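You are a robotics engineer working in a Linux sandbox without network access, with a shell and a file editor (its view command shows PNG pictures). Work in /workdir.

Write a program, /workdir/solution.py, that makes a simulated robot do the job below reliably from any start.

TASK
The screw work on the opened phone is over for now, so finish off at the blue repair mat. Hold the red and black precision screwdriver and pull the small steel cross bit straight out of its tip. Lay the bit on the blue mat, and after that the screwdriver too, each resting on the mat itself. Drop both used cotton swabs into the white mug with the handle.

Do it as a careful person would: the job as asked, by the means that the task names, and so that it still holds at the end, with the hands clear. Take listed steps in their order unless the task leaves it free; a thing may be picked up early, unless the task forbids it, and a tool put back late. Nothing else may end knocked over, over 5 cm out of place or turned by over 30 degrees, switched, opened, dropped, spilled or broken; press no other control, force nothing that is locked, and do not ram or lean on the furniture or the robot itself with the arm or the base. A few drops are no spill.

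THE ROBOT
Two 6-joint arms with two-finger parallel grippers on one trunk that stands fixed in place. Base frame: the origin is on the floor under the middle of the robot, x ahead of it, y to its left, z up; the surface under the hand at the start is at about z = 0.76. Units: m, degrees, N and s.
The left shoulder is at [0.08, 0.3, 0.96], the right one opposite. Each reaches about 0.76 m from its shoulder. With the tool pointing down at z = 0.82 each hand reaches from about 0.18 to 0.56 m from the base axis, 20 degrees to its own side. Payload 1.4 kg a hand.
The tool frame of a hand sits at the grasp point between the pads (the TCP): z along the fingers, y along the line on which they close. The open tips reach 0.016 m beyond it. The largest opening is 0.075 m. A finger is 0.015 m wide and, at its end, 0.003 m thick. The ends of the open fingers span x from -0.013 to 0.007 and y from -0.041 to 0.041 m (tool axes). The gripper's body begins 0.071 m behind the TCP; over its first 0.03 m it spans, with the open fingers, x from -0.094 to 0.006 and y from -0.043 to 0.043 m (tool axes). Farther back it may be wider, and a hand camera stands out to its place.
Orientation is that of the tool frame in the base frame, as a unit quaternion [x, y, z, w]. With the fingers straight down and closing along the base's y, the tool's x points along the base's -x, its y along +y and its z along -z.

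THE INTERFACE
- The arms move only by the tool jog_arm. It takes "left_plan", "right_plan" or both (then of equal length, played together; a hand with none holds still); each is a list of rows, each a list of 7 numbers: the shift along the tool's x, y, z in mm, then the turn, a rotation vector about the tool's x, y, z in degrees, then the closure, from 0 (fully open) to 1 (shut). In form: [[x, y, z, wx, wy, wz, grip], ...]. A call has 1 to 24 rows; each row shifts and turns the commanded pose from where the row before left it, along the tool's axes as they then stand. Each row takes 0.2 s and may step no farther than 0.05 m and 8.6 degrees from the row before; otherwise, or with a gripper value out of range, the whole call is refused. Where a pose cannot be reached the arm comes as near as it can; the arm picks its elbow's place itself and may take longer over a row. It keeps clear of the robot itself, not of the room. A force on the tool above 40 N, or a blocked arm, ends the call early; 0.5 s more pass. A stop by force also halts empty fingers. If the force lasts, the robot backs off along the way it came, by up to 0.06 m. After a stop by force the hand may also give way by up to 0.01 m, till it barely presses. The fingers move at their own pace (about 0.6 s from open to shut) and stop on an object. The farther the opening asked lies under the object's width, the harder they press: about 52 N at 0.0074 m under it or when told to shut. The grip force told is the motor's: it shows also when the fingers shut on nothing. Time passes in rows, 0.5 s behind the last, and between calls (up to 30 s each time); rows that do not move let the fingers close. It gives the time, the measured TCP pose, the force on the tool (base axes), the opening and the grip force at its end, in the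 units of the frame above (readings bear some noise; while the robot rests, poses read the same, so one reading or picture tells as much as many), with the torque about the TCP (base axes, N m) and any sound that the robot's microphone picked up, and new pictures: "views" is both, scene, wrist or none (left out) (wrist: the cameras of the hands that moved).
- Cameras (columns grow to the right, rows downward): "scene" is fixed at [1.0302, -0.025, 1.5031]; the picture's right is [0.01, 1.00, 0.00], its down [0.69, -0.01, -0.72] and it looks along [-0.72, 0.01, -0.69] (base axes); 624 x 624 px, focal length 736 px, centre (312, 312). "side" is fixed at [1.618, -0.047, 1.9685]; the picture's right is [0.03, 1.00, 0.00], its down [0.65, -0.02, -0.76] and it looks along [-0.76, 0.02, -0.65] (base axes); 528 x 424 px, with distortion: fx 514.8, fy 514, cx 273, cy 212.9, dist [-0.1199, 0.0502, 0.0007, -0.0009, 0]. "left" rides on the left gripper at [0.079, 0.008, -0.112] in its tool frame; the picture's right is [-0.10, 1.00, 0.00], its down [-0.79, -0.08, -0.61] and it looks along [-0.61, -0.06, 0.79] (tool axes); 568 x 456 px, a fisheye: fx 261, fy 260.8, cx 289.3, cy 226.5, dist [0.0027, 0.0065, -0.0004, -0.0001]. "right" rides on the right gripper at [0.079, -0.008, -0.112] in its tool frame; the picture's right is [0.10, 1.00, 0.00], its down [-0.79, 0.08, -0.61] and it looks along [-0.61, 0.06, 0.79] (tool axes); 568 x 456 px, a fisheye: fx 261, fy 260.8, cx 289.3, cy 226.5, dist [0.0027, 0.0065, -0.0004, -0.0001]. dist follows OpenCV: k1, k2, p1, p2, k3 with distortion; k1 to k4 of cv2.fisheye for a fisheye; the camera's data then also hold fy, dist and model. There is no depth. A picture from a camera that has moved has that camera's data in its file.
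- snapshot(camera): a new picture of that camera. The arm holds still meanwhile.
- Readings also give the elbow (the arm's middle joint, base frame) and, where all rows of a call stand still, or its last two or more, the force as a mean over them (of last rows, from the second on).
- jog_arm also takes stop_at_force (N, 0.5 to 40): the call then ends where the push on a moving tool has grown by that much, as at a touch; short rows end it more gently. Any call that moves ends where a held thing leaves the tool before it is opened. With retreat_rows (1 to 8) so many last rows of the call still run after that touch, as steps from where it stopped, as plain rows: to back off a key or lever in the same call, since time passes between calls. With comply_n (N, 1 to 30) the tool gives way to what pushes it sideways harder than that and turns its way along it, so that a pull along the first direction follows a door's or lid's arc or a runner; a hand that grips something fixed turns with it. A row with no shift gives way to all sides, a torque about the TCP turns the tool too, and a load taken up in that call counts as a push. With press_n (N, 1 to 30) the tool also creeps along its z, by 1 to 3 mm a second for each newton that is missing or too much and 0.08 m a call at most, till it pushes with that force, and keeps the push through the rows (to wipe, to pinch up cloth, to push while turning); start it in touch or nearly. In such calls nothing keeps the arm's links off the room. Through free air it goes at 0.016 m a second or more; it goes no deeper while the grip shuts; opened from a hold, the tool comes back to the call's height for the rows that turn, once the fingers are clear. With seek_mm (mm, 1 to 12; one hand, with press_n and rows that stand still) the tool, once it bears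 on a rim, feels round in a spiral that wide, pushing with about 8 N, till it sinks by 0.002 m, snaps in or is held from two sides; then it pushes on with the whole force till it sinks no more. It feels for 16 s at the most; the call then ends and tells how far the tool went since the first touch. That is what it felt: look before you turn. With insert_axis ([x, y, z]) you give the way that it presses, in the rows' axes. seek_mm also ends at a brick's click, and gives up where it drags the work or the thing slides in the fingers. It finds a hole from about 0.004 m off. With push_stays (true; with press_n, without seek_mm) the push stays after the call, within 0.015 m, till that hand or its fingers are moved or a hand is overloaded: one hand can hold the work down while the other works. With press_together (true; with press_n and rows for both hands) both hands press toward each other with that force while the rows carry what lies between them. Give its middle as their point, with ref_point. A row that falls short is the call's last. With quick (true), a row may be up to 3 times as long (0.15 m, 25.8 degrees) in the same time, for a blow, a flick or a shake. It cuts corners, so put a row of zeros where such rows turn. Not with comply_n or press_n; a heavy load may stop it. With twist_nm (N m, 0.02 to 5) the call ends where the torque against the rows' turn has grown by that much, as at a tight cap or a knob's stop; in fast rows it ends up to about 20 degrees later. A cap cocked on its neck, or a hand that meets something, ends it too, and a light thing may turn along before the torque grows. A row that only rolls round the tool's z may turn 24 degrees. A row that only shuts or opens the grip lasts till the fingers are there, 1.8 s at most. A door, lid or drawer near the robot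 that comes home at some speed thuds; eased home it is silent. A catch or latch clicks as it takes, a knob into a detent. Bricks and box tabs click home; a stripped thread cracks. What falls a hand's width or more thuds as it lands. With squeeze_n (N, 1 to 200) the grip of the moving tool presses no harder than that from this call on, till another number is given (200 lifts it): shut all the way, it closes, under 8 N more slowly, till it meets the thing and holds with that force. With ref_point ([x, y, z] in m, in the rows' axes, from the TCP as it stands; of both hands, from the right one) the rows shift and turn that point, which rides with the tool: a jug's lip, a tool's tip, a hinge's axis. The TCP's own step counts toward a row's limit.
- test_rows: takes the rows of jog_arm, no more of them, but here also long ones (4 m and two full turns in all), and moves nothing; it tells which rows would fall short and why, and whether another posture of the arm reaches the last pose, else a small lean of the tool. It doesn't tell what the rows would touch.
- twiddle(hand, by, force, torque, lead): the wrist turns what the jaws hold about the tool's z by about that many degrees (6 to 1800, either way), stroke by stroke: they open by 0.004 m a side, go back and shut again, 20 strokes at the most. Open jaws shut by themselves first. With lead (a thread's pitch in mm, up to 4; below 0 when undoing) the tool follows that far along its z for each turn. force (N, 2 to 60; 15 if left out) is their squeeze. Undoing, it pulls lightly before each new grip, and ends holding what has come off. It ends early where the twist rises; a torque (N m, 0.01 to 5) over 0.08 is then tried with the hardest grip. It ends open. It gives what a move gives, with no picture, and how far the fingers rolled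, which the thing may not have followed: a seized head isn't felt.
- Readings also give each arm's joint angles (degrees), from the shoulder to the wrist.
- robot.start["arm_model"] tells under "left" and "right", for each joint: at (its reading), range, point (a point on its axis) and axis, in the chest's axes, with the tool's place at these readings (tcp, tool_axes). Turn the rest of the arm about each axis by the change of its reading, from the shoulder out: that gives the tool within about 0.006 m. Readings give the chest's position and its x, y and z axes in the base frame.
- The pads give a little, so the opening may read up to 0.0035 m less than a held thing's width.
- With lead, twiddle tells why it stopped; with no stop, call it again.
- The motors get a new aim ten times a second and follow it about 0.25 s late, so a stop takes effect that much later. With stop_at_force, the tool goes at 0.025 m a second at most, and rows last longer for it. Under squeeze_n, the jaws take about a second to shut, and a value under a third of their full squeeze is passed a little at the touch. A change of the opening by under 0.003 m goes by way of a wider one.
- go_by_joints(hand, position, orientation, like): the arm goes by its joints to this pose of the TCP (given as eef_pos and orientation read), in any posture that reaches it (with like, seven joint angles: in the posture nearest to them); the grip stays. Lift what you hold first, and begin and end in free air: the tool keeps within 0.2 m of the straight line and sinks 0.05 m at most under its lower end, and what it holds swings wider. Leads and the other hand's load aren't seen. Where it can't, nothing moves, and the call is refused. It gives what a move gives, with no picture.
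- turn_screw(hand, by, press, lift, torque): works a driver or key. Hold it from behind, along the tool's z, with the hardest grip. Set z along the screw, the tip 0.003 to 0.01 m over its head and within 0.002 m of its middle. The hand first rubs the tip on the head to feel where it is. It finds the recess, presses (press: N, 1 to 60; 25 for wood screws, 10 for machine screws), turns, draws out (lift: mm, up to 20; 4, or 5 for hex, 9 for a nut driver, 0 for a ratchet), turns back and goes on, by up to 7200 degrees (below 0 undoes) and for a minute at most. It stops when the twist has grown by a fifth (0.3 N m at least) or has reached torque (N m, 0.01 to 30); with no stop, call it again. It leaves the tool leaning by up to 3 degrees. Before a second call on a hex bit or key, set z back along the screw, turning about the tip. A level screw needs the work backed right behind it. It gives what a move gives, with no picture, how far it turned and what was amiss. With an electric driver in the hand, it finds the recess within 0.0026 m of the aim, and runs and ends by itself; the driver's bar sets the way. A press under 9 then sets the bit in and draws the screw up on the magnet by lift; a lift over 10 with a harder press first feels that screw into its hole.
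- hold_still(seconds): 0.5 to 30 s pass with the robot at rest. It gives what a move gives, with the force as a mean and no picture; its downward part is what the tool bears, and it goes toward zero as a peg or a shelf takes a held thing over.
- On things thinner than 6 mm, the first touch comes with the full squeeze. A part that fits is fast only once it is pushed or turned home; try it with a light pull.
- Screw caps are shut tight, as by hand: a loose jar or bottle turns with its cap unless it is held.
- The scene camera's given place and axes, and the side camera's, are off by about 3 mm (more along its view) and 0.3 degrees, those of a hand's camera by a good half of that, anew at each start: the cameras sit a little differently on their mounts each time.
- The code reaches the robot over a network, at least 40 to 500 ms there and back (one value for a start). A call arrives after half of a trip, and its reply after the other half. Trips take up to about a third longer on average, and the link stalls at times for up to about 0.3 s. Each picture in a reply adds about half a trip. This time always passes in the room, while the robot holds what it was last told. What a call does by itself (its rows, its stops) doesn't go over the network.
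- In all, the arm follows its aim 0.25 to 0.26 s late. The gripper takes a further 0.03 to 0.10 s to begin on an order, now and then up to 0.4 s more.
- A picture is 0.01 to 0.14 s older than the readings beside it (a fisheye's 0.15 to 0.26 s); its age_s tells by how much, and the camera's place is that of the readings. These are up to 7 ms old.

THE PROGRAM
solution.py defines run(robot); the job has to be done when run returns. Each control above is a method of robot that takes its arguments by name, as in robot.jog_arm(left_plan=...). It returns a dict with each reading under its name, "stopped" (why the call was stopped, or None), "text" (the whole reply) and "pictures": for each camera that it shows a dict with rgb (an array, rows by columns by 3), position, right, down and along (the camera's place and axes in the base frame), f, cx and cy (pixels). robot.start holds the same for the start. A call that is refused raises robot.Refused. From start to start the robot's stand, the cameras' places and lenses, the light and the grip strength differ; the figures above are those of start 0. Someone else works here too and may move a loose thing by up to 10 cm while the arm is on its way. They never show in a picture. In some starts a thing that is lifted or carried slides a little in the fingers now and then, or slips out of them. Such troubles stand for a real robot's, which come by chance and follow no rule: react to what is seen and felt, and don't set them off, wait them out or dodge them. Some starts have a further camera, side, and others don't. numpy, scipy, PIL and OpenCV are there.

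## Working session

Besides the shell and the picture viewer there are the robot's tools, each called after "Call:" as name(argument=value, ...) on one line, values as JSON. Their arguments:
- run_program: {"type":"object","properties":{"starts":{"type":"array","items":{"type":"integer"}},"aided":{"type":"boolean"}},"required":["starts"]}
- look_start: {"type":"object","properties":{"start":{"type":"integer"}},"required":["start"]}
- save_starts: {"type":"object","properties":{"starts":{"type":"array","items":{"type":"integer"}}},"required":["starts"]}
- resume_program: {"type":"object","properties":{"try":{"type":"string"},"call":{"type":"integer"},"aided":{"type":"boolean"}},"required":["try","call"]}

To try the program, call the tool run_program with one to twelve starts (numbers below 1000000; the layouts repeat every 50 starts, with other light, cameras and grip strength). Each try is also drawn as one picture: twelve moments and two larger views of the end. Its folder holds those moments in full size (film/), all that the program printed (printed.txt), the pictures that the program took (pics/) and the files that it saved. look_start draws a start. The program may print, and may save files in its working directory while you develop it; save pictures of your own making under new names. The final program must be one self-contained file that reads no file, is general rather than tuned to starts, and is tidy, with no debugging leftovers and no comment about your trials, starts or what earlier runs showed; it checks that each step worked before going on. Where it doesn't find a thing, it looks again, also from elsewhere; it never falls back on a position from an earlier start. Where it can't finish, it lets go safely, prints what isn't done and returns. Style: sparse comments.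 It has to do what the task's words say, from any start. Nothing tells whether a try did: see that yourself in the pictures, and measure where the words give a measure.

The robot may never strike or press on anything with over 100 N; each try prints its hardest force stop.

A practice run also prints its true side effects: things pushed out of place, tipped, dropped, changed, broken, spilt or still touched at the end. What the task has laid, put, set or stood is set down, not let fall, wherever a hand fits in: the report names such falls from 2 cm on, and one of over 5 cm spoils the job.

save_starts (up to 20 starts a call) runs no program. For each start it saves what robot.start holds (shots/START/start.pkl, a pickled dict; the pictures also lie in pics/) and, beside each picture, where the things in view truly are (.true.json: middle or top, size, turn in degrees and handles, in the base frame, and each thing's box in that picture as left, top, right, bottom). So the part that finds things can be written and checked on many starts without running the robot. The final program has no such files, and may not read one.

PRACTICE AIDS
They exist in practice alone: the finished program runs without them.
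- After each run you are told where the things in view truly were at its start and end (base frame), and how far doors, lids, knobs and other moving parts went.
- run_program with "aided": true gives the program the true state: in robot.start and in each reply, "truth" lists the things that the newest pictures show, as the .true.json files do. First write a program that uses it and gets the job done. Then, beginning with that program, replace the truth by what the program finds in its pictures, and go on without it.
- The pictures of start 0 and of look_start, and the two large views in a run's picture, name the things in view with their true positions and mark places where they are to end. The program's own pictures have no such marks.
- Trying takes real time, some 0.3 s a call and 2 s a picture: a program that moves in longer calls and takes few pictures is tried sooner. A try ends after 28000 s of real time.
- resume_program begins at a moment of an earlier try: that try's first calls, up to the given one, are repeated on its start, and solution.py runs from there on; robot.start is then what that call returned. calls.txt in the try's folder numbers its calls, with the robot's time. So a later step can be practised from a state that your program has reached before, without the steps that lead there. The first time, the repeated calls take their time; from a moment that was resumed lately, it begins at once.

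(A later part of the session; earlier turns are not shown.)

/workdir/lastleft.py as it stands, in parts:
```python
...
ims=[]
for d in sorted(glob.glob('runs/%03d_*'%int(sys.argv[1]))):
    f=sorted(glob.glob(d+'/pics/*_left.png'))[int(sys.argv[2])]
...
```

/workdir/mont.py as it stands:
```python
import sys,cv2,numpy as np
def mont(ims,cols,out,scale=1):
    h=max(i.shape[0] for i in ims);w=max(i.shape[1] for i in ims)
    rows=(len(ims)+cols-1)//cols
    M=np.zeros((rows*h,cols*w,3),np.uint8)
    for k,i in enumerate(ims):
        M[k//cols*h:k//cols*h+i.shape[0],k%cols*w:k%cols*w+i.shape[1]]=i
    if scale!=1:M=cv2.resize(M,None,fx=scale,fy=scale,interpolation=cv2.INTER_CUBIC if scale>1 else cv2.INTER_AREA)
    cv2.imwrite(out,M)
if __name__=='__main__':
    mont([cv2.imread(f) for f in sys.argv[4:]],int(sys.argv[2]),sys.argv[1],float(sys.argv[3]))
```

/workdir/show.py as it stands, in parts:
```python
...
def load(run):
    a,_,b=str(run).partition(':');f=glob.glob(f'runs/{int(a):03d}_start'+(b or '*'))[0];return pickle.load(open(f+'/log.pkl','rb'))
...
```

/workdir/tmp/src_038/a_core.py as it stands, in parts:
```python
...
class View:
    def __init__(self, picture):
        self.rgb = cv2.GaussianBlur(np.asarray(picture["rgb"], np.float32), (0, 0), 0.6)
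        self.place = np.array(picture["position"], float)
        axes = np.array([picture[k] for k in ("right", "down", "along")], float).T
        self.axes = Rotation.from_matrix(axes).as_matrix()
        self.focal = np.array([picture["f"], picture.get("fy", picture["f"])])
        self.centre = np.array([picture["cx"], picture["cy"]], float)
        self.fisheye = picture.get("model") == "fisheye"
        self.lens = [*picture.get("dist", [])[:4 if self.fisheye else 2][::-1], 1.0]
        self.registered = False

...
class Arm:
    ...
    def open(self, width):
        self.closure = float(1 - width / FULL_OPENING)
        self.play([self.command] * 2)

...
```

View /workdir/tmp/a.png

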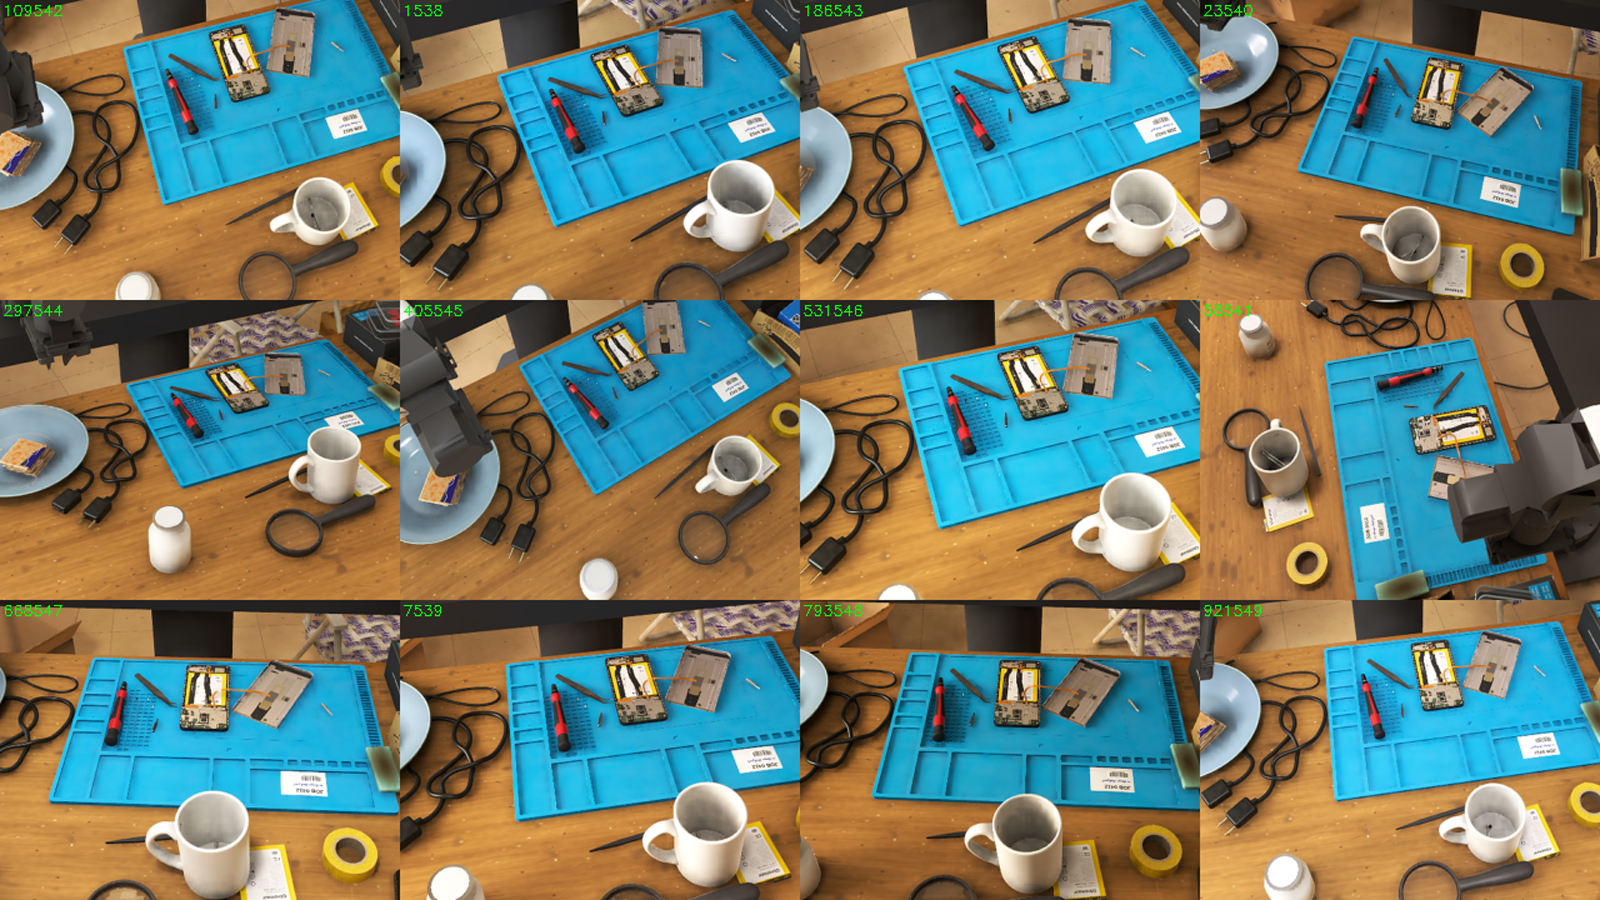

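View /workdir/runs/039_start531546/film.png

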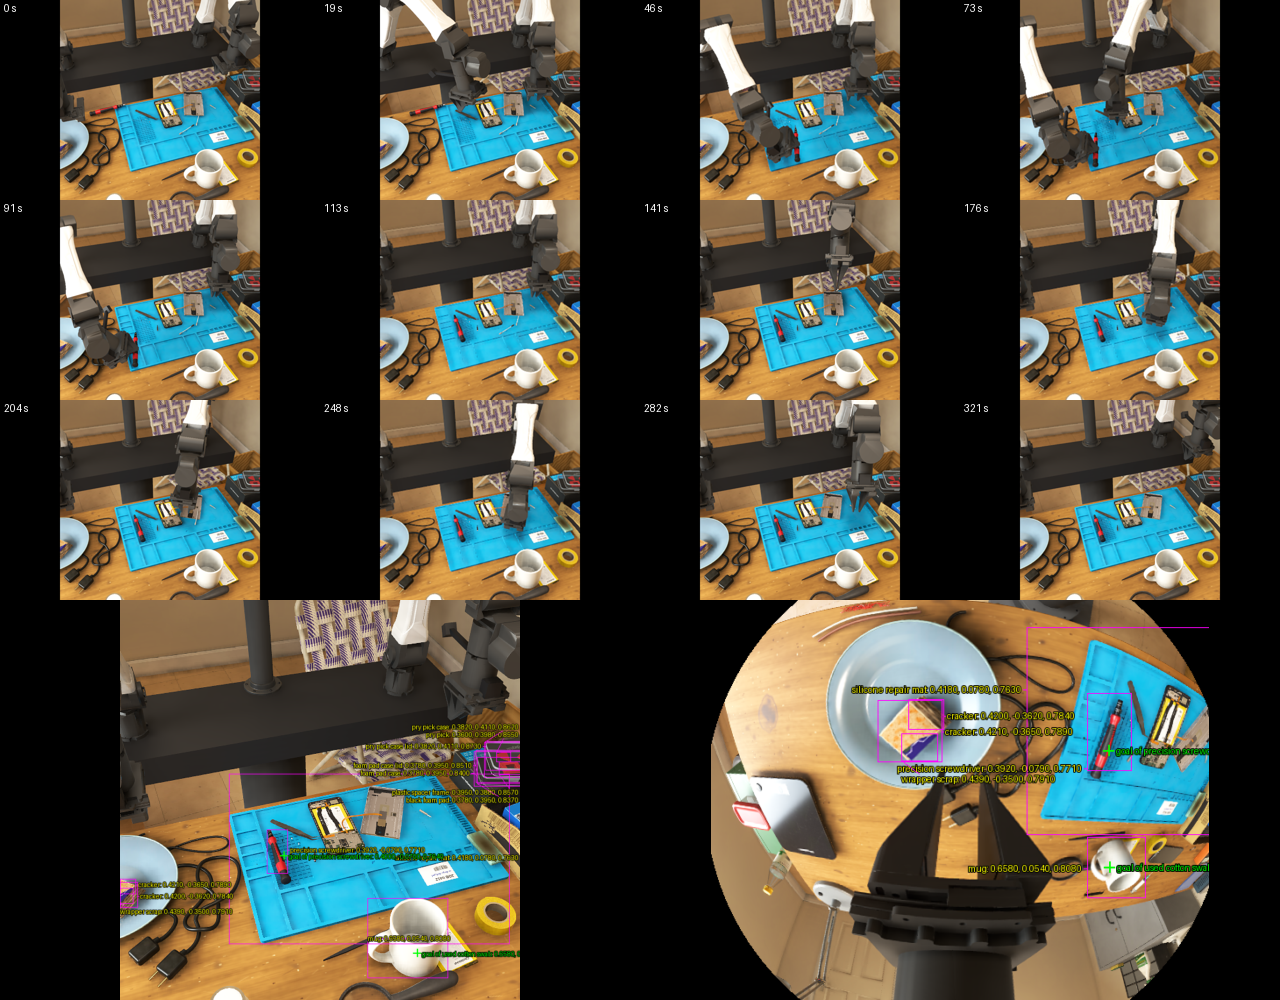

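View /workdir/runs/039_start668547/film.png

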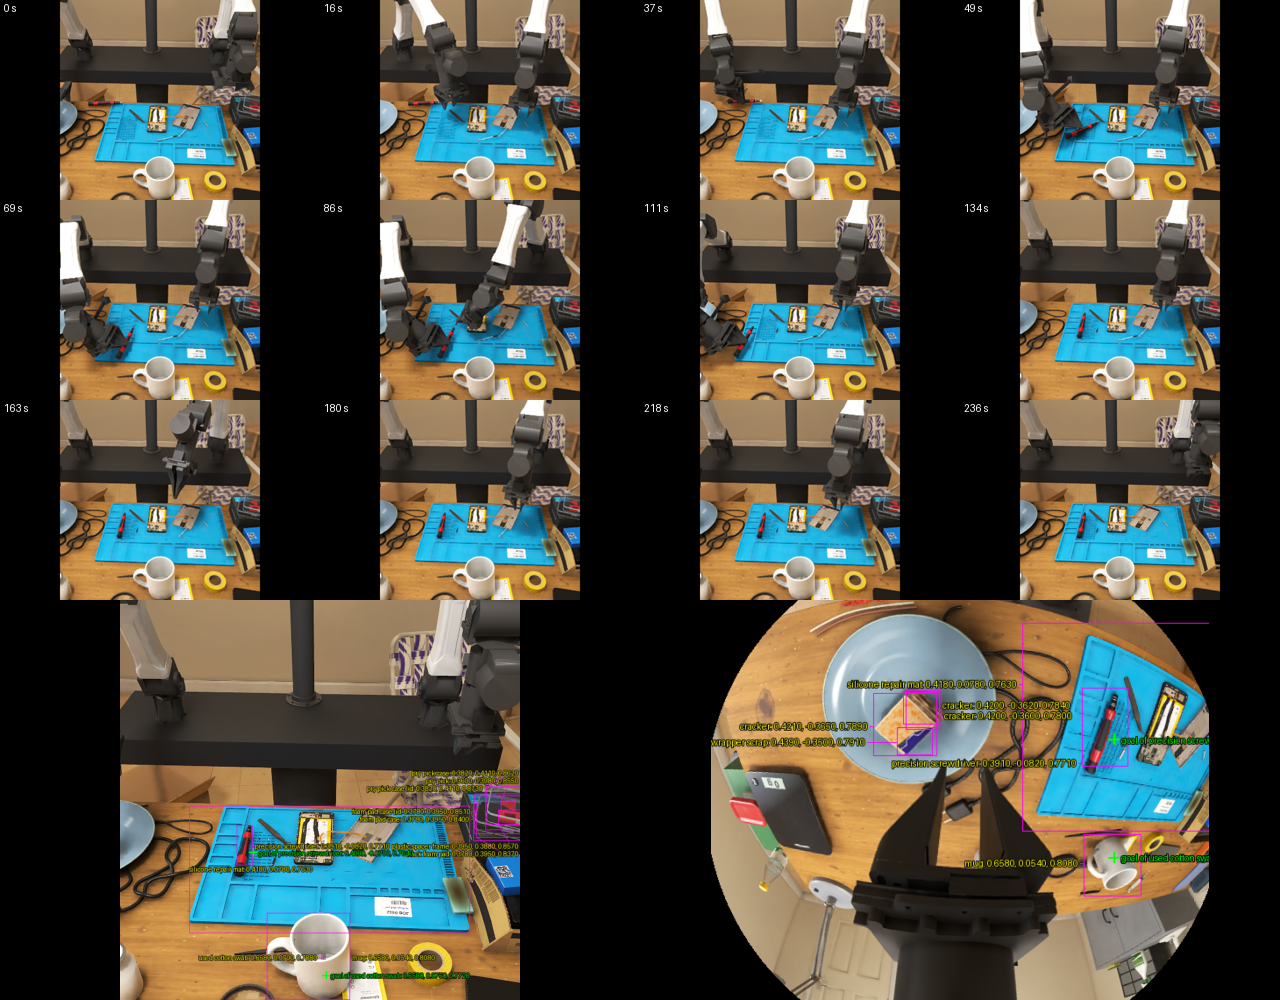

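View /workdir/runs/039_start23540/film.png

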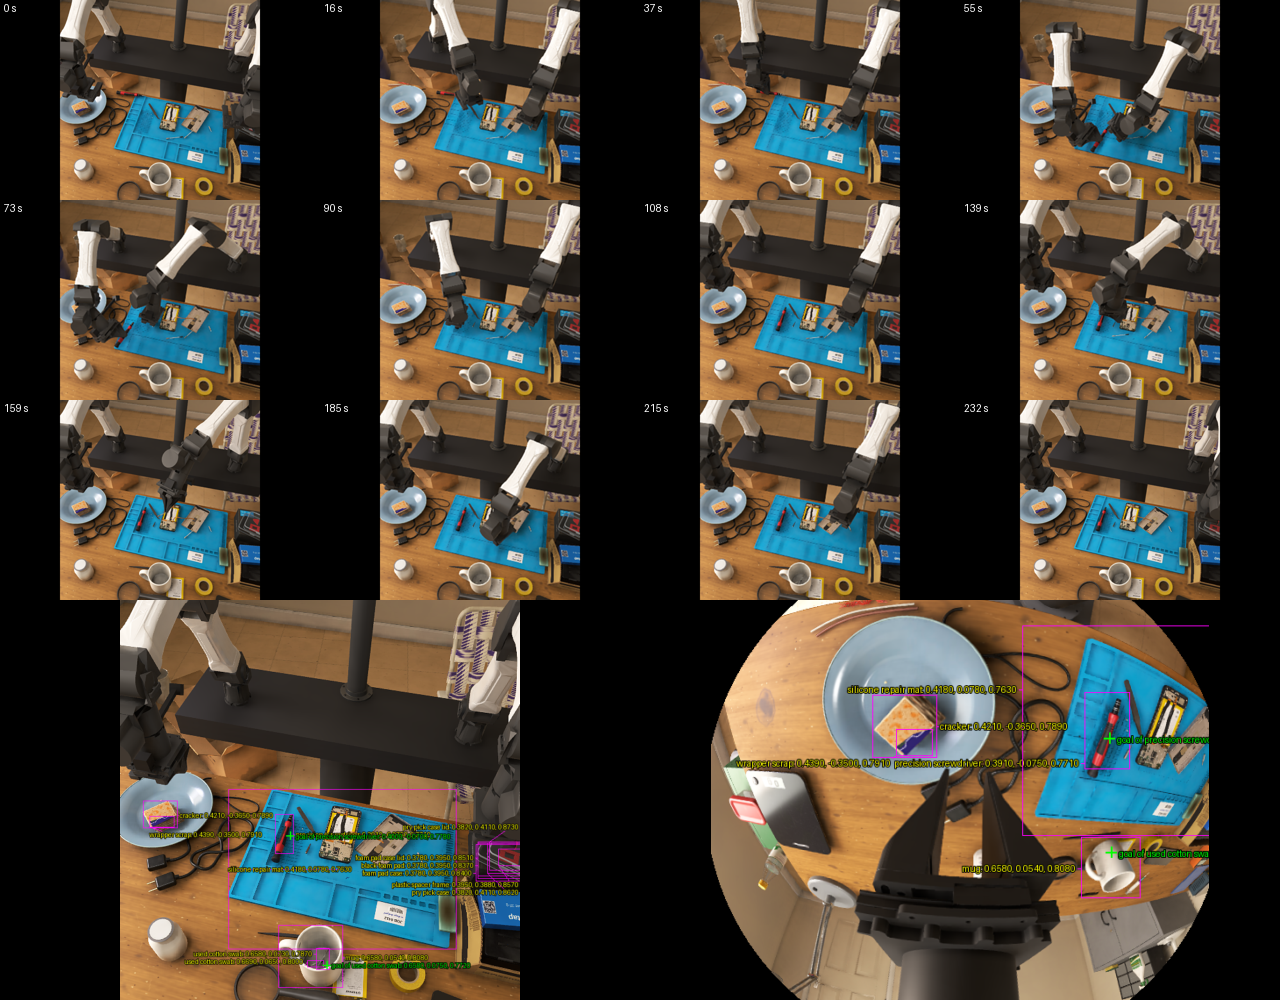

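```bash
cd /workdir && for s in 668547 531546 23540; do echo $s; ls runs/039_start$s/pics/*.png | xargs -n1 basename | sed 's/.png//' | tr '\n' ' '; echo; done; sed -n 1,45p runs/039_start668547/calls.txt | tr '\n' ';'
```

```text
668547
000_left 000_right 000_scene 000_side 003_scene 004_side 006_left 009_left 013_right 014_right 015_scene 016_side 021_right 023_right 038_right 039_scene 040_side 042_right 045_right 054_right 056_left 057_right 062_left 063_right 066_left 067_right 071_left 072_right 076_left 084_left 088_left 089_right 090_scene 091_side 093_right 103_right 109_left 113_left 115_left 125_left 126_scene 127_side 130_left 131_scene 132_side 139_left 142_left 144_left 151_left 152_scene 153_side 156_left 157_scene 158_side 165_left 166_scene 167_side 170_left 171_scene 172_side 
531546
000_left 000_right 000_scene 000_side 003_scene 004_side 006_left 009_left 013_right 014_right 015_scene 016_side 021_right 023_right 034_right 038_left 039_right 041_left 042_right 045_left 046_right 052_left 053_right 057_left 066_left 070_left 071_right 072_scene 073_side 075_right 085_right 091_left 095_left 097_left 106_left 107_scene 108_side 111_left 112_scene 113_side 120_left 124_left 126_left 139_left 140_scene 141_side 144_left 145_scene 146_side 149_left 150_scene 151_side 154_left 155_scene 156_side 158_left 159_scene 160_side 164_left 166_left 179_left 180_scene 181_side 184_left 185_scene 186_side 192_left 193_scene 194_side 197_left 198_scene 199_side 202_left 203_scene 204_side 207_left 208_scene 209_side 211_left 212_scene 213_side 
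23540
000_left 000_right 000_scene 000_side 003_scene 004_side 006_left 009_left 013_right 014_right 015_scene 016_side 021_right 023_right 033_right 037_left 038_right 040_left 041_right 044_left 045_right 049_left 050_right 054_left 063_left 067_left 068_right 069_scene 070_side 073_right 082_right 088_left 092_left 094_left 103_left 107_left 109_left 118_left 119_scene 120_side 123_left 124_scene 125_side 132_left 135_left 138_left 145_left 146_scene 147_side 150_left 151_scene 152_side 159_left 160_scene 161_side 164_left 165_scene 166_side 
1 2.2 s jog_arm;2 4.0 s jog_arm;3 4.1 s snapshot;4 4.4 s snapshot;5 7.6 s jog_arm;6 7.7 s snapshot;7 10.5 s jog_arm;8 10.6 s snapshot;9 14.1 s jog_arm;10 16.5 s jog_arm;11 16.6 s snapshot;12 17.5 s snapshot;13 17.9 s snapshot;14 18.1 s snapshot;15 22.1 s jog_arm;16 25.2 s jog_arm;17 26.8 s jog_arm;18 26.9 s snapshot;19 29.3 s jog_arm;20 29.4 s snapshot;21 31.9 s jog_arm;22 33.9 s jog_arm;23 35.3 s jog_arm;24 37.2 s jog_arm;25 39.2 s jog_arm;26 42.6 s jog_arm;27 43.6 s jog_arm;28 45.3 s jog_arm;29 46.5 s jog_arm;30 48.7 s jog_arm;31 48.8 s snapshot;32 49.1 s snapshot;33 49.3 s snapshot;34 52.9 s jog_arm;35 53.0 s snapshot;36 55.3 s jog_arm;37 55.4 s snapshot;38 58.0 s jog_arm;39 60.0 s jog_arm;40 61.5 s jog_arm;41 63.3 s jog_arm;42 65.3 s jog_arm;43 68.8 s jog_arm;44 68.9 s snapshot;45 72.5 s jog_arm;
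```

```bash
cd /workdir && cat > /tmp/x.py <<'E'
import sys,glob,cv2
sys.path.insert(0,'.')
from mont import mont
def get(s,names):
    out=[]
    for n in names:
        im=cv2.imread('runs/039_start%s/pics/%s.png'%(s,n))
        if 'scene' in n: im=cv2.resize(im[140:425,130:485],(568,456),interpolation=cv2.INTER_CUBIC)
        cv2.putText(im,s+' '+n,(2,16),0,.6,(0,255,0),2);out.append(im)
    return out
ims=get('668547',['003_scene','038_right','042_right','088_left','103_right','171_scene'])
mont(ims,3,'tmp/a.png',.92)
L=sorted(glob.glob('runs/039_start58541/pics/*_left.png'))
ims=get('531546',['139_left','144_left','158_left'])+get('23540',['088_left','103_left'])+get('58541',[L[-7].split('/')[-1][:-4]])
mont(ims,3,'tmp/b.png',.92)
E
python3 /tmp/x.py
```

```text
(no output)
```

View /workdir/tmp/a.png

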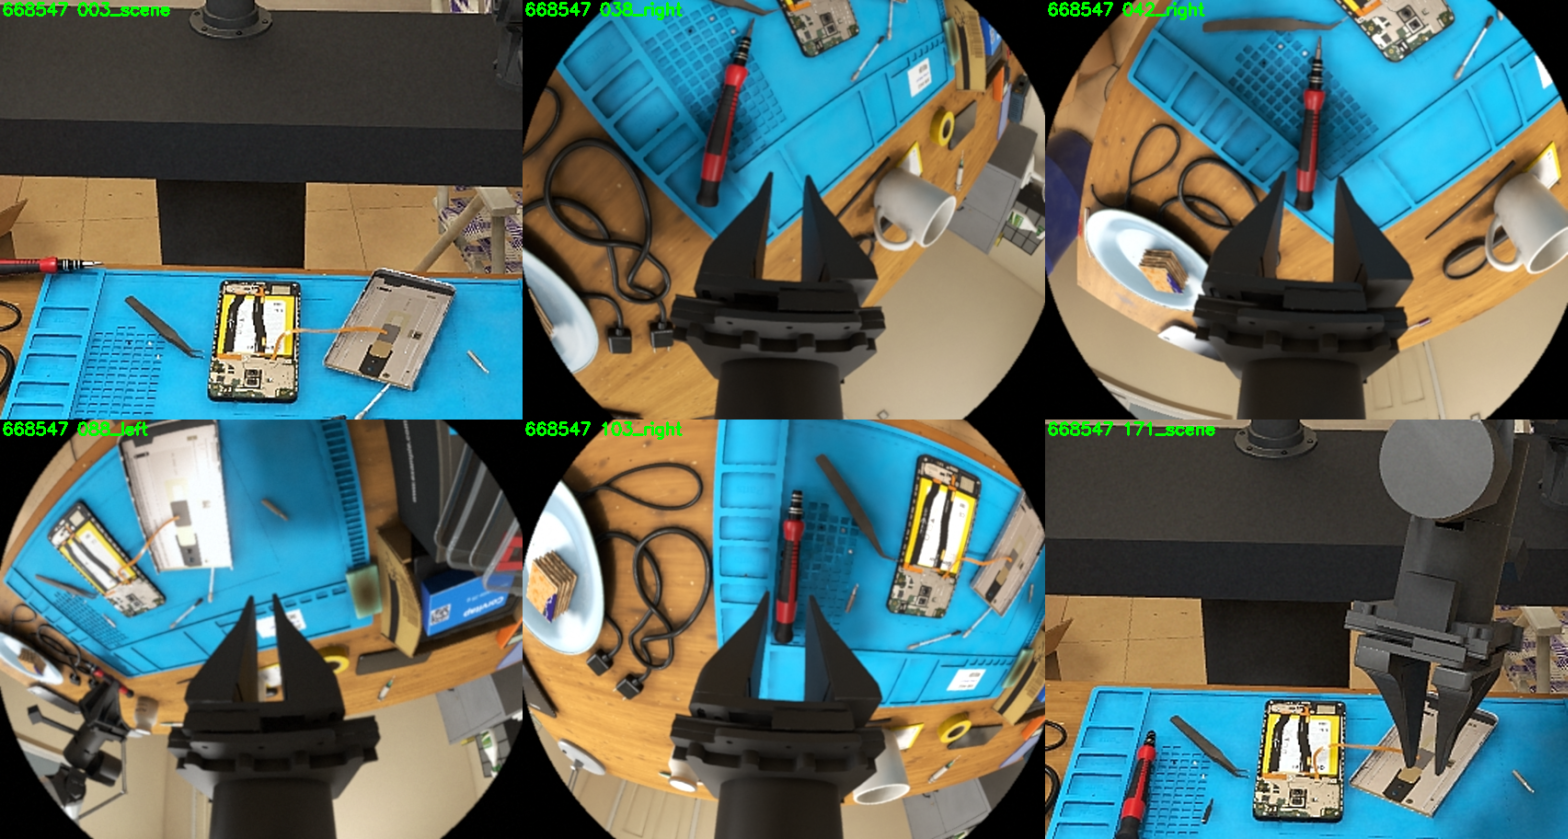

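View /workdir/tmp/b.png

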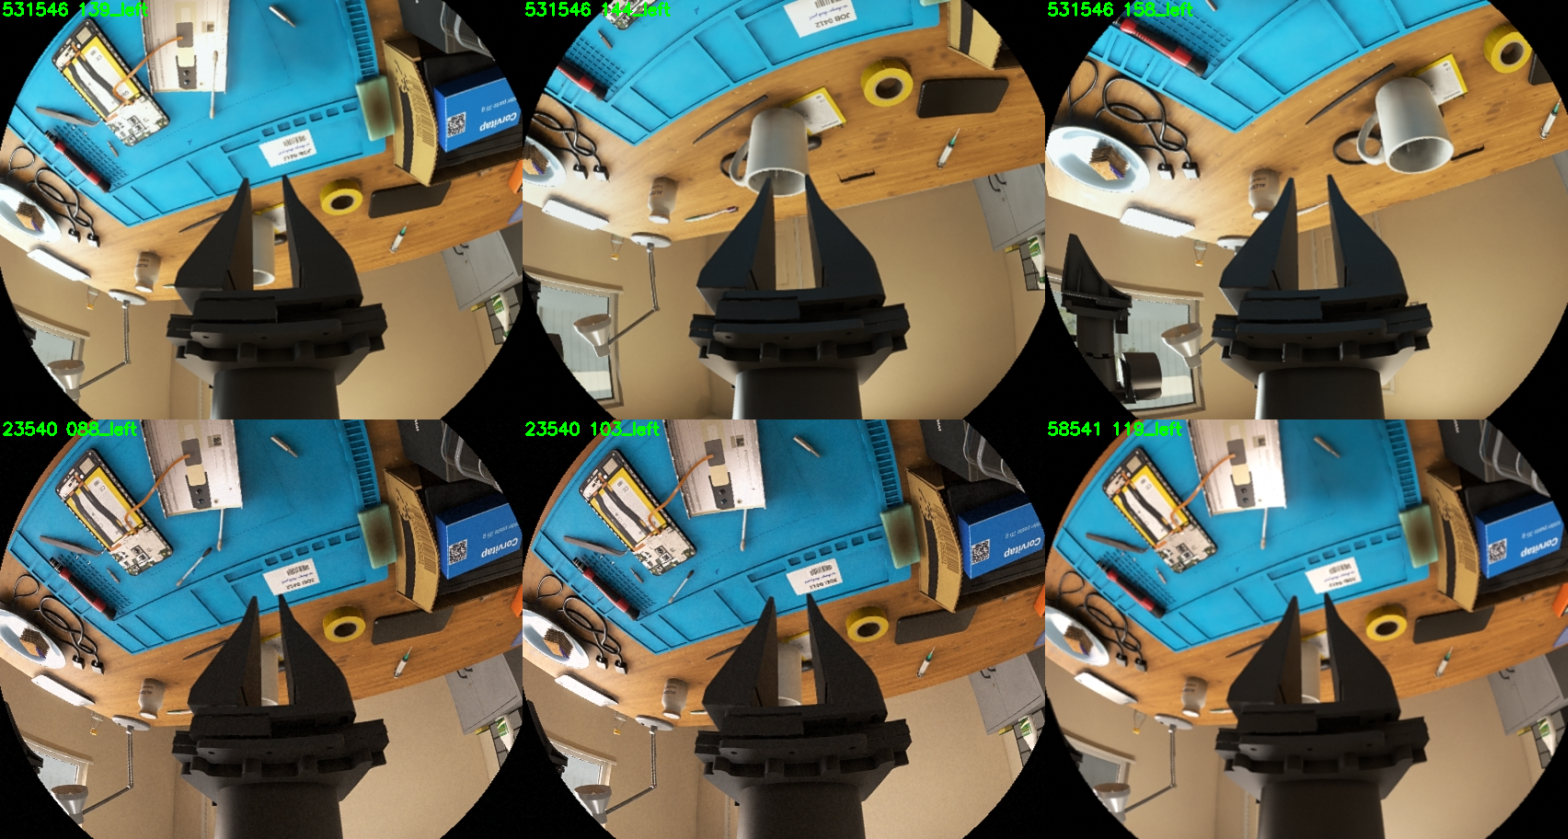

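```bash
cd /workdir && cat > bitcheck.py <<'E'
import sys,glob,cv2,json,numpy as np
from mont import mont
def top(im,c,x0):
    # top view of the mat's right part, 0.5 mm a pixel
    xs=np.arange(x0-.13,x0+.07,.0006); ys=np.arange(-.11,.02,.0006)
    Y,X=np.meshgrid(ys,xs); P=np.stack([X,Y,np.full_like(X,.766)],-1)-np.array(c['position'])
    z=P@np.array(c['along'])
    u=c['cx']+c['f']*(P@np.array(c['right']))/z; v=c['cy']+c['f']*(P@np.array(c['down']))/z
    return u,v
ims=[]
for d in sorted(glob.glob('runs/%03d_*'%int(sys.argv[1]))):
    c=json.load(open(d+'/pics/000_scene.json'))
    a=cv2.imread(d+'/pics/000_scene.png'); b=cv2.imread(sorted(glob.glob(d+'/film/*'))[-1])
    u,v=top(a,c,.41)
    out=[]
    for im in (a,b):
        k=im.shape[1]/a.shape[1]
        out.append(cv2.remap(im,((u+.5)*k-.5).astype('f'),((v+.5)*k-.5).astype('f'),cv2.INTER_CUBIC))
    im=np.hstack(out); im[:,-4:]=0
    cv2.putText(im,d[14:],(2,14),0,.5,(0,255,0),2);ims.append(im)
mont(ims,4,sys.argv[2],.92)
E
python3 bitcheck.py 38 tmp/a.png; python3 bitcheck.py 39 tmp/b.png
```

```text
(no output)
```

View /workdir/tmp/a.png

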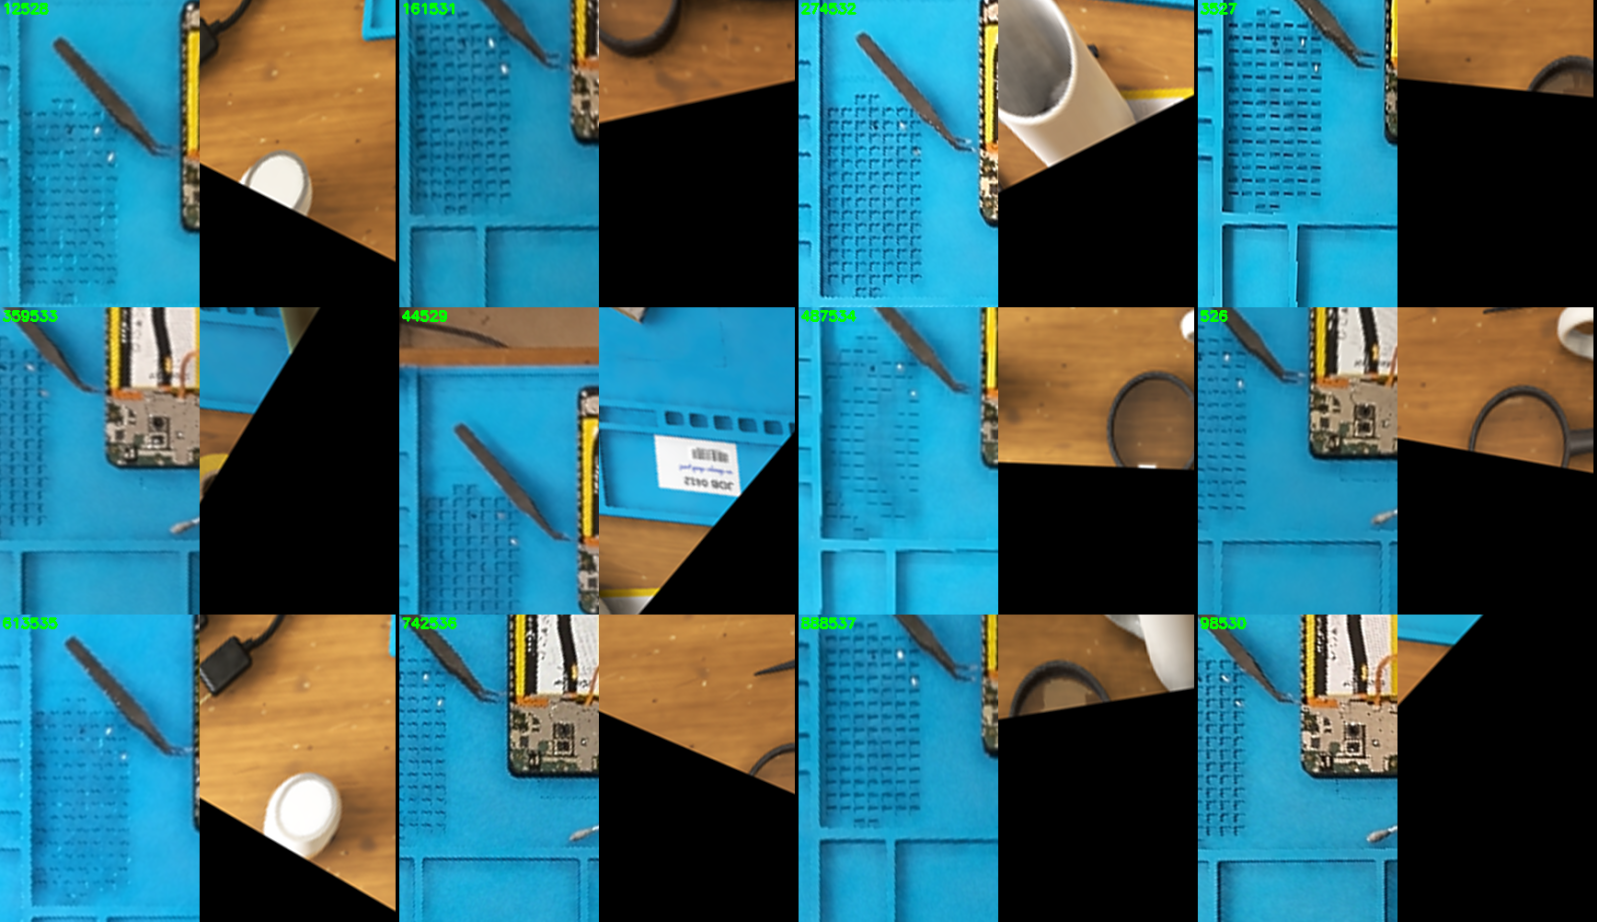

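View /workdir/tmp/b.png

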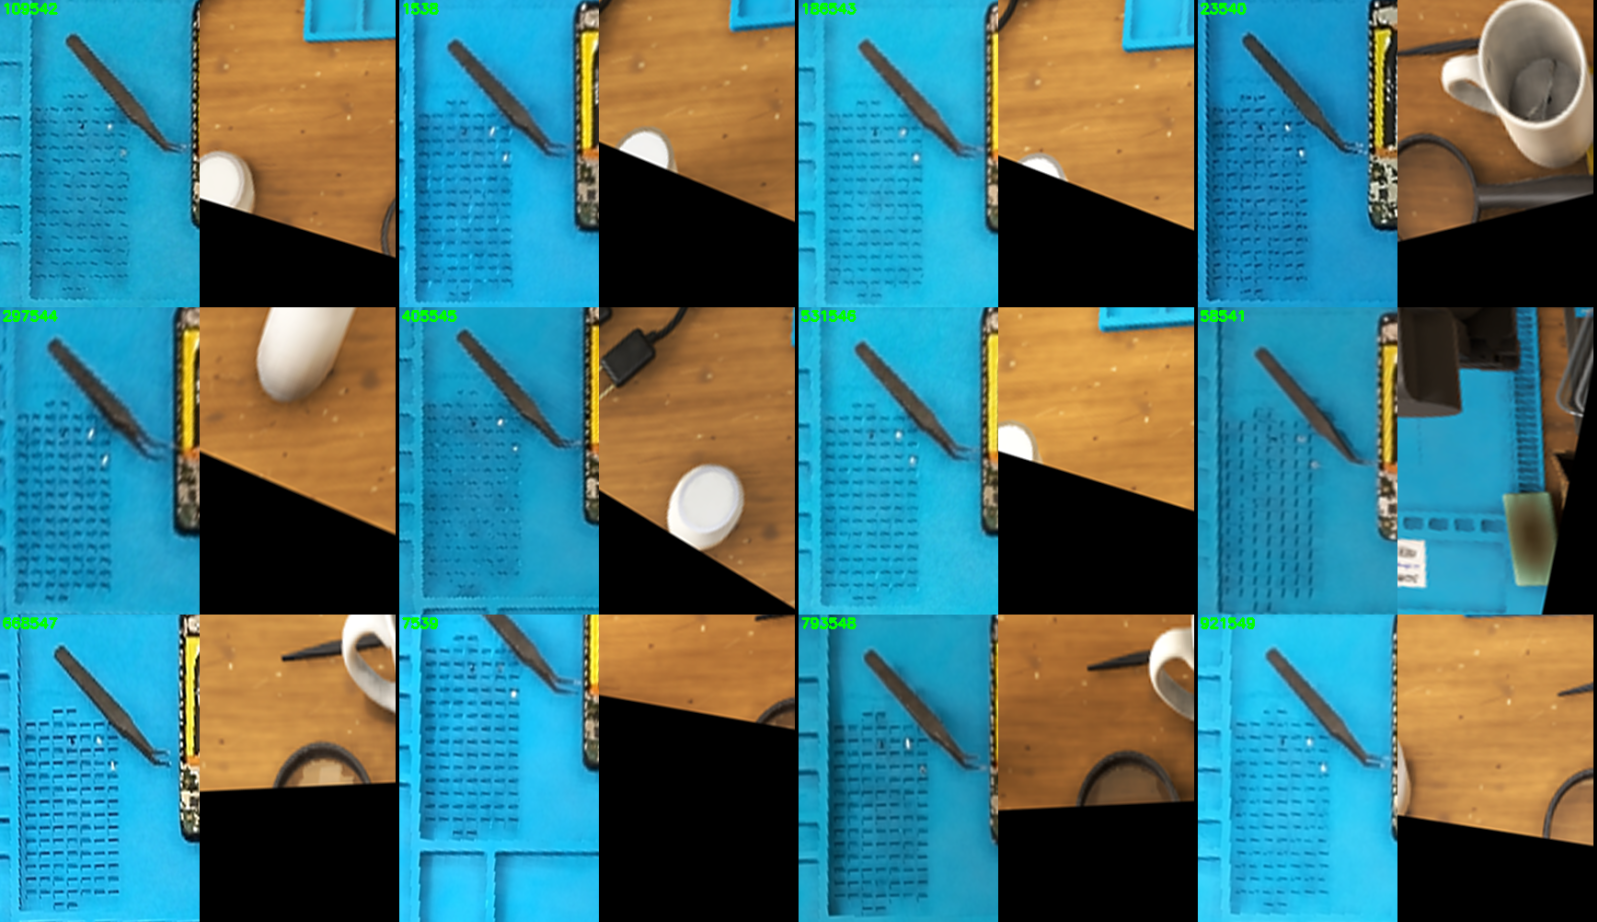

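```bash
cd /workdir && python3 -c "
import cv2,glob
print(cv2.imread(sorted(glob.glob('runs/039_start1538/film/*'))[-1]).shape)" && sed -i 's/k=im.shape\[1\]\/a.shape\[1\]/k=im.shape[0]\/a.shape[0]/; s/ys=np.arange(-.11,.02,.0006)/ys=np.arange(-.14,.01,.0007)/; s/xs=np.arange(x0-.13,x0+.07,.0006)/xs=np.arange(x0-.14,x0+.09,.0007)/' bitcheck.py && python3 bitcheck.py 38 tmp/a.png; python3 bitcheck.py 39 tmp/b.png
```

```text
(400, 640, 3)
```

View /workdir/tmp/a.png

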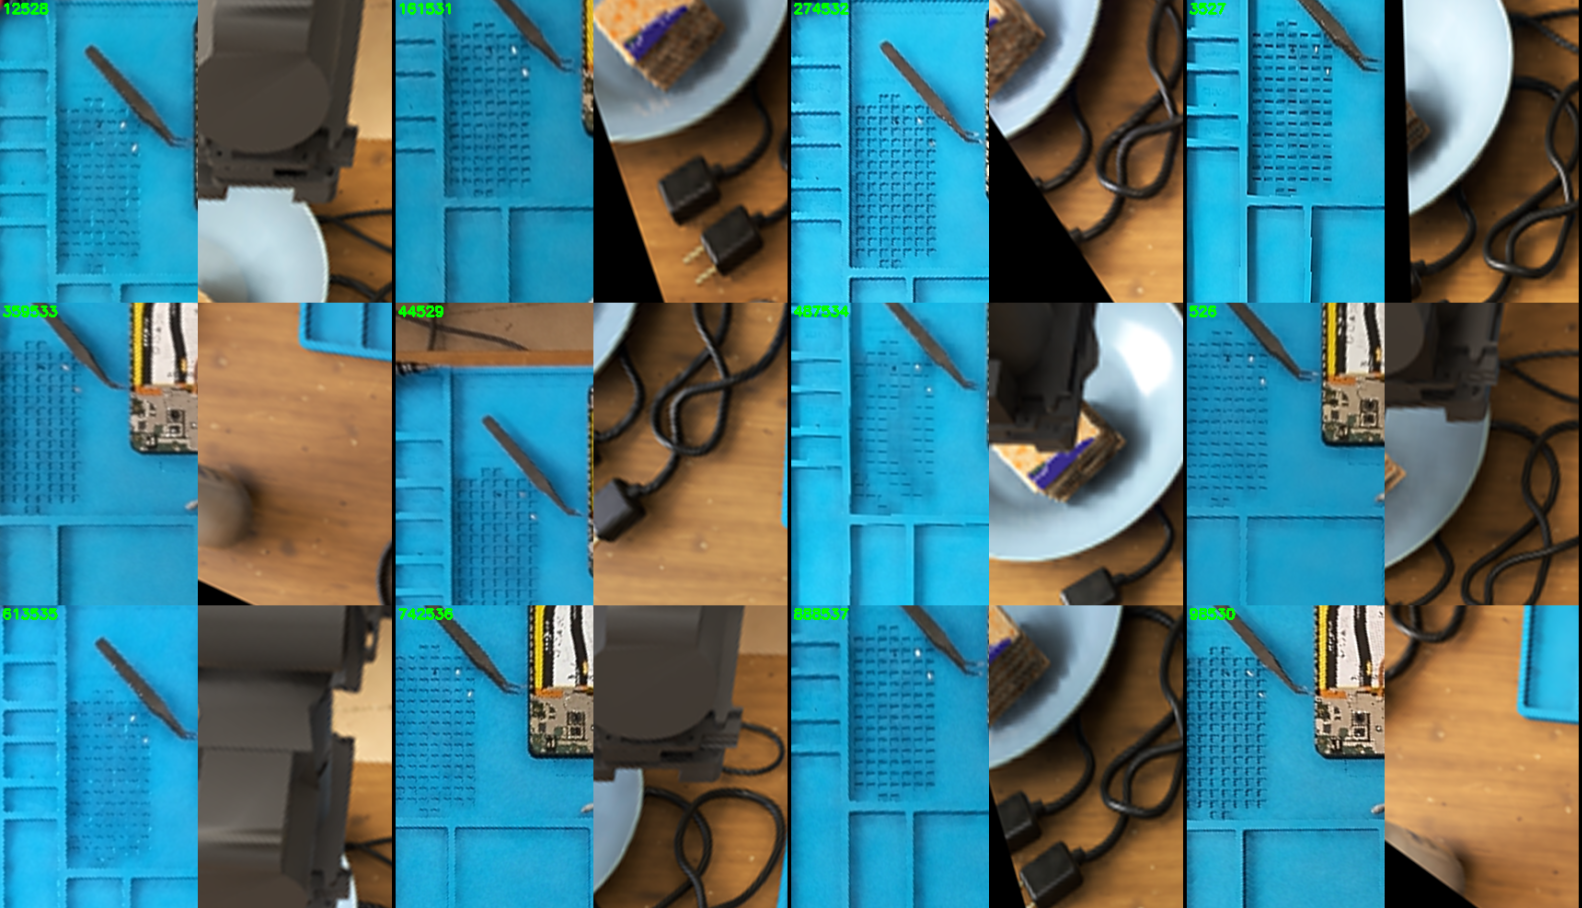

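View /workdir/tmp/b.png

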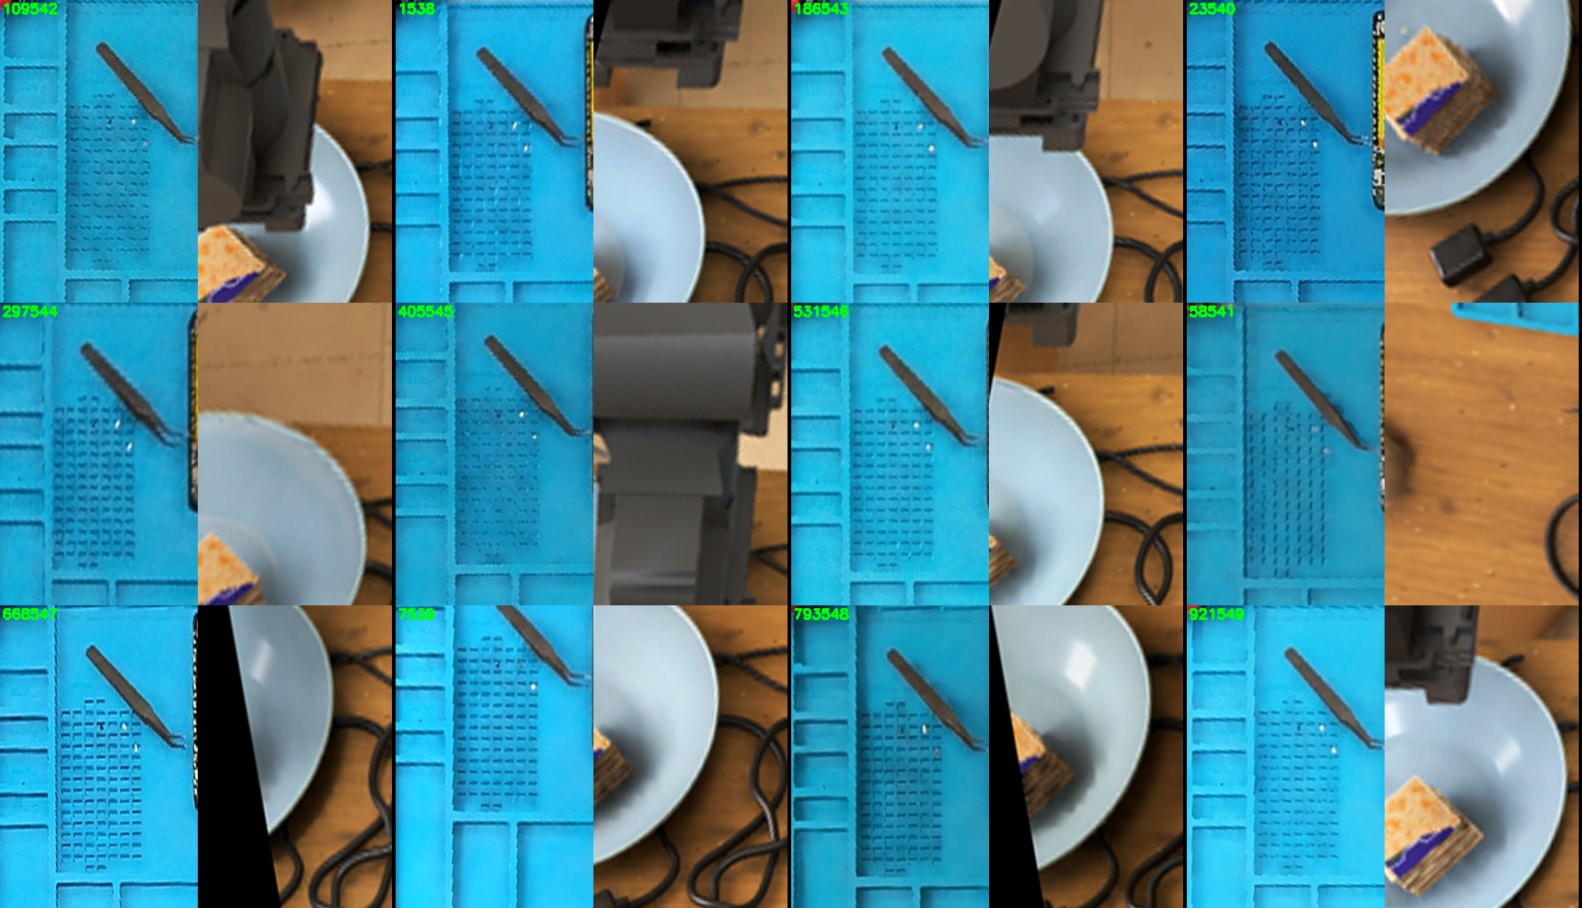

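```bash
cd /workdir && cat > bitcheck.py <<'E'
import sys,glob,cv2,json,numpy as np
from mont import mont
ims=[]
for r in sys.argv[2:]:
  for d in sorted(glob.glob('runs/%03d_*'%int(r))):
    c=json.load(open(d+'/pics/000_scene.json'))
    n=cv2.imread(d+'/pics/000_scene.png').shape[0]
    im=cv2.imread(sorted(glob.glob(d+'/film/*'))[-1]); k=im.shape[0]/n; off=(im.shape[1]-cv2.imread(d+'/pics/000_scene.png').shape[1]*k)/2
    Y,X=np.meshgrid(np.arange(-.155,.015,.00085),np.arange(.26,.53,.00085))
    P=np.stack([X,Y,np.full_like(X,.766)],-1)-np.array(c['position']); z=P@np.array(c['along'])
    u=c['cx']+c['f']*(P@np.array(c['right']))/z; v=c['cy']+c['f']*(P@np.array(c['down']))/z
    im=cv2.remap(im,((u+.5)*k-.5+off).astype('f'),((v+.5)*k-.5).astype('f'),cv2.INTER_CUBIC); im[:,-3:]=0
    cv2.putText(im,d[14:],(2,14),0,.5,(0,0,0),2);ims.append(im)
mont(ims,8,sys.argv[1])
E
python3 bitcheck.py tmp/a.png 38 39
```

```text
(no output)
```

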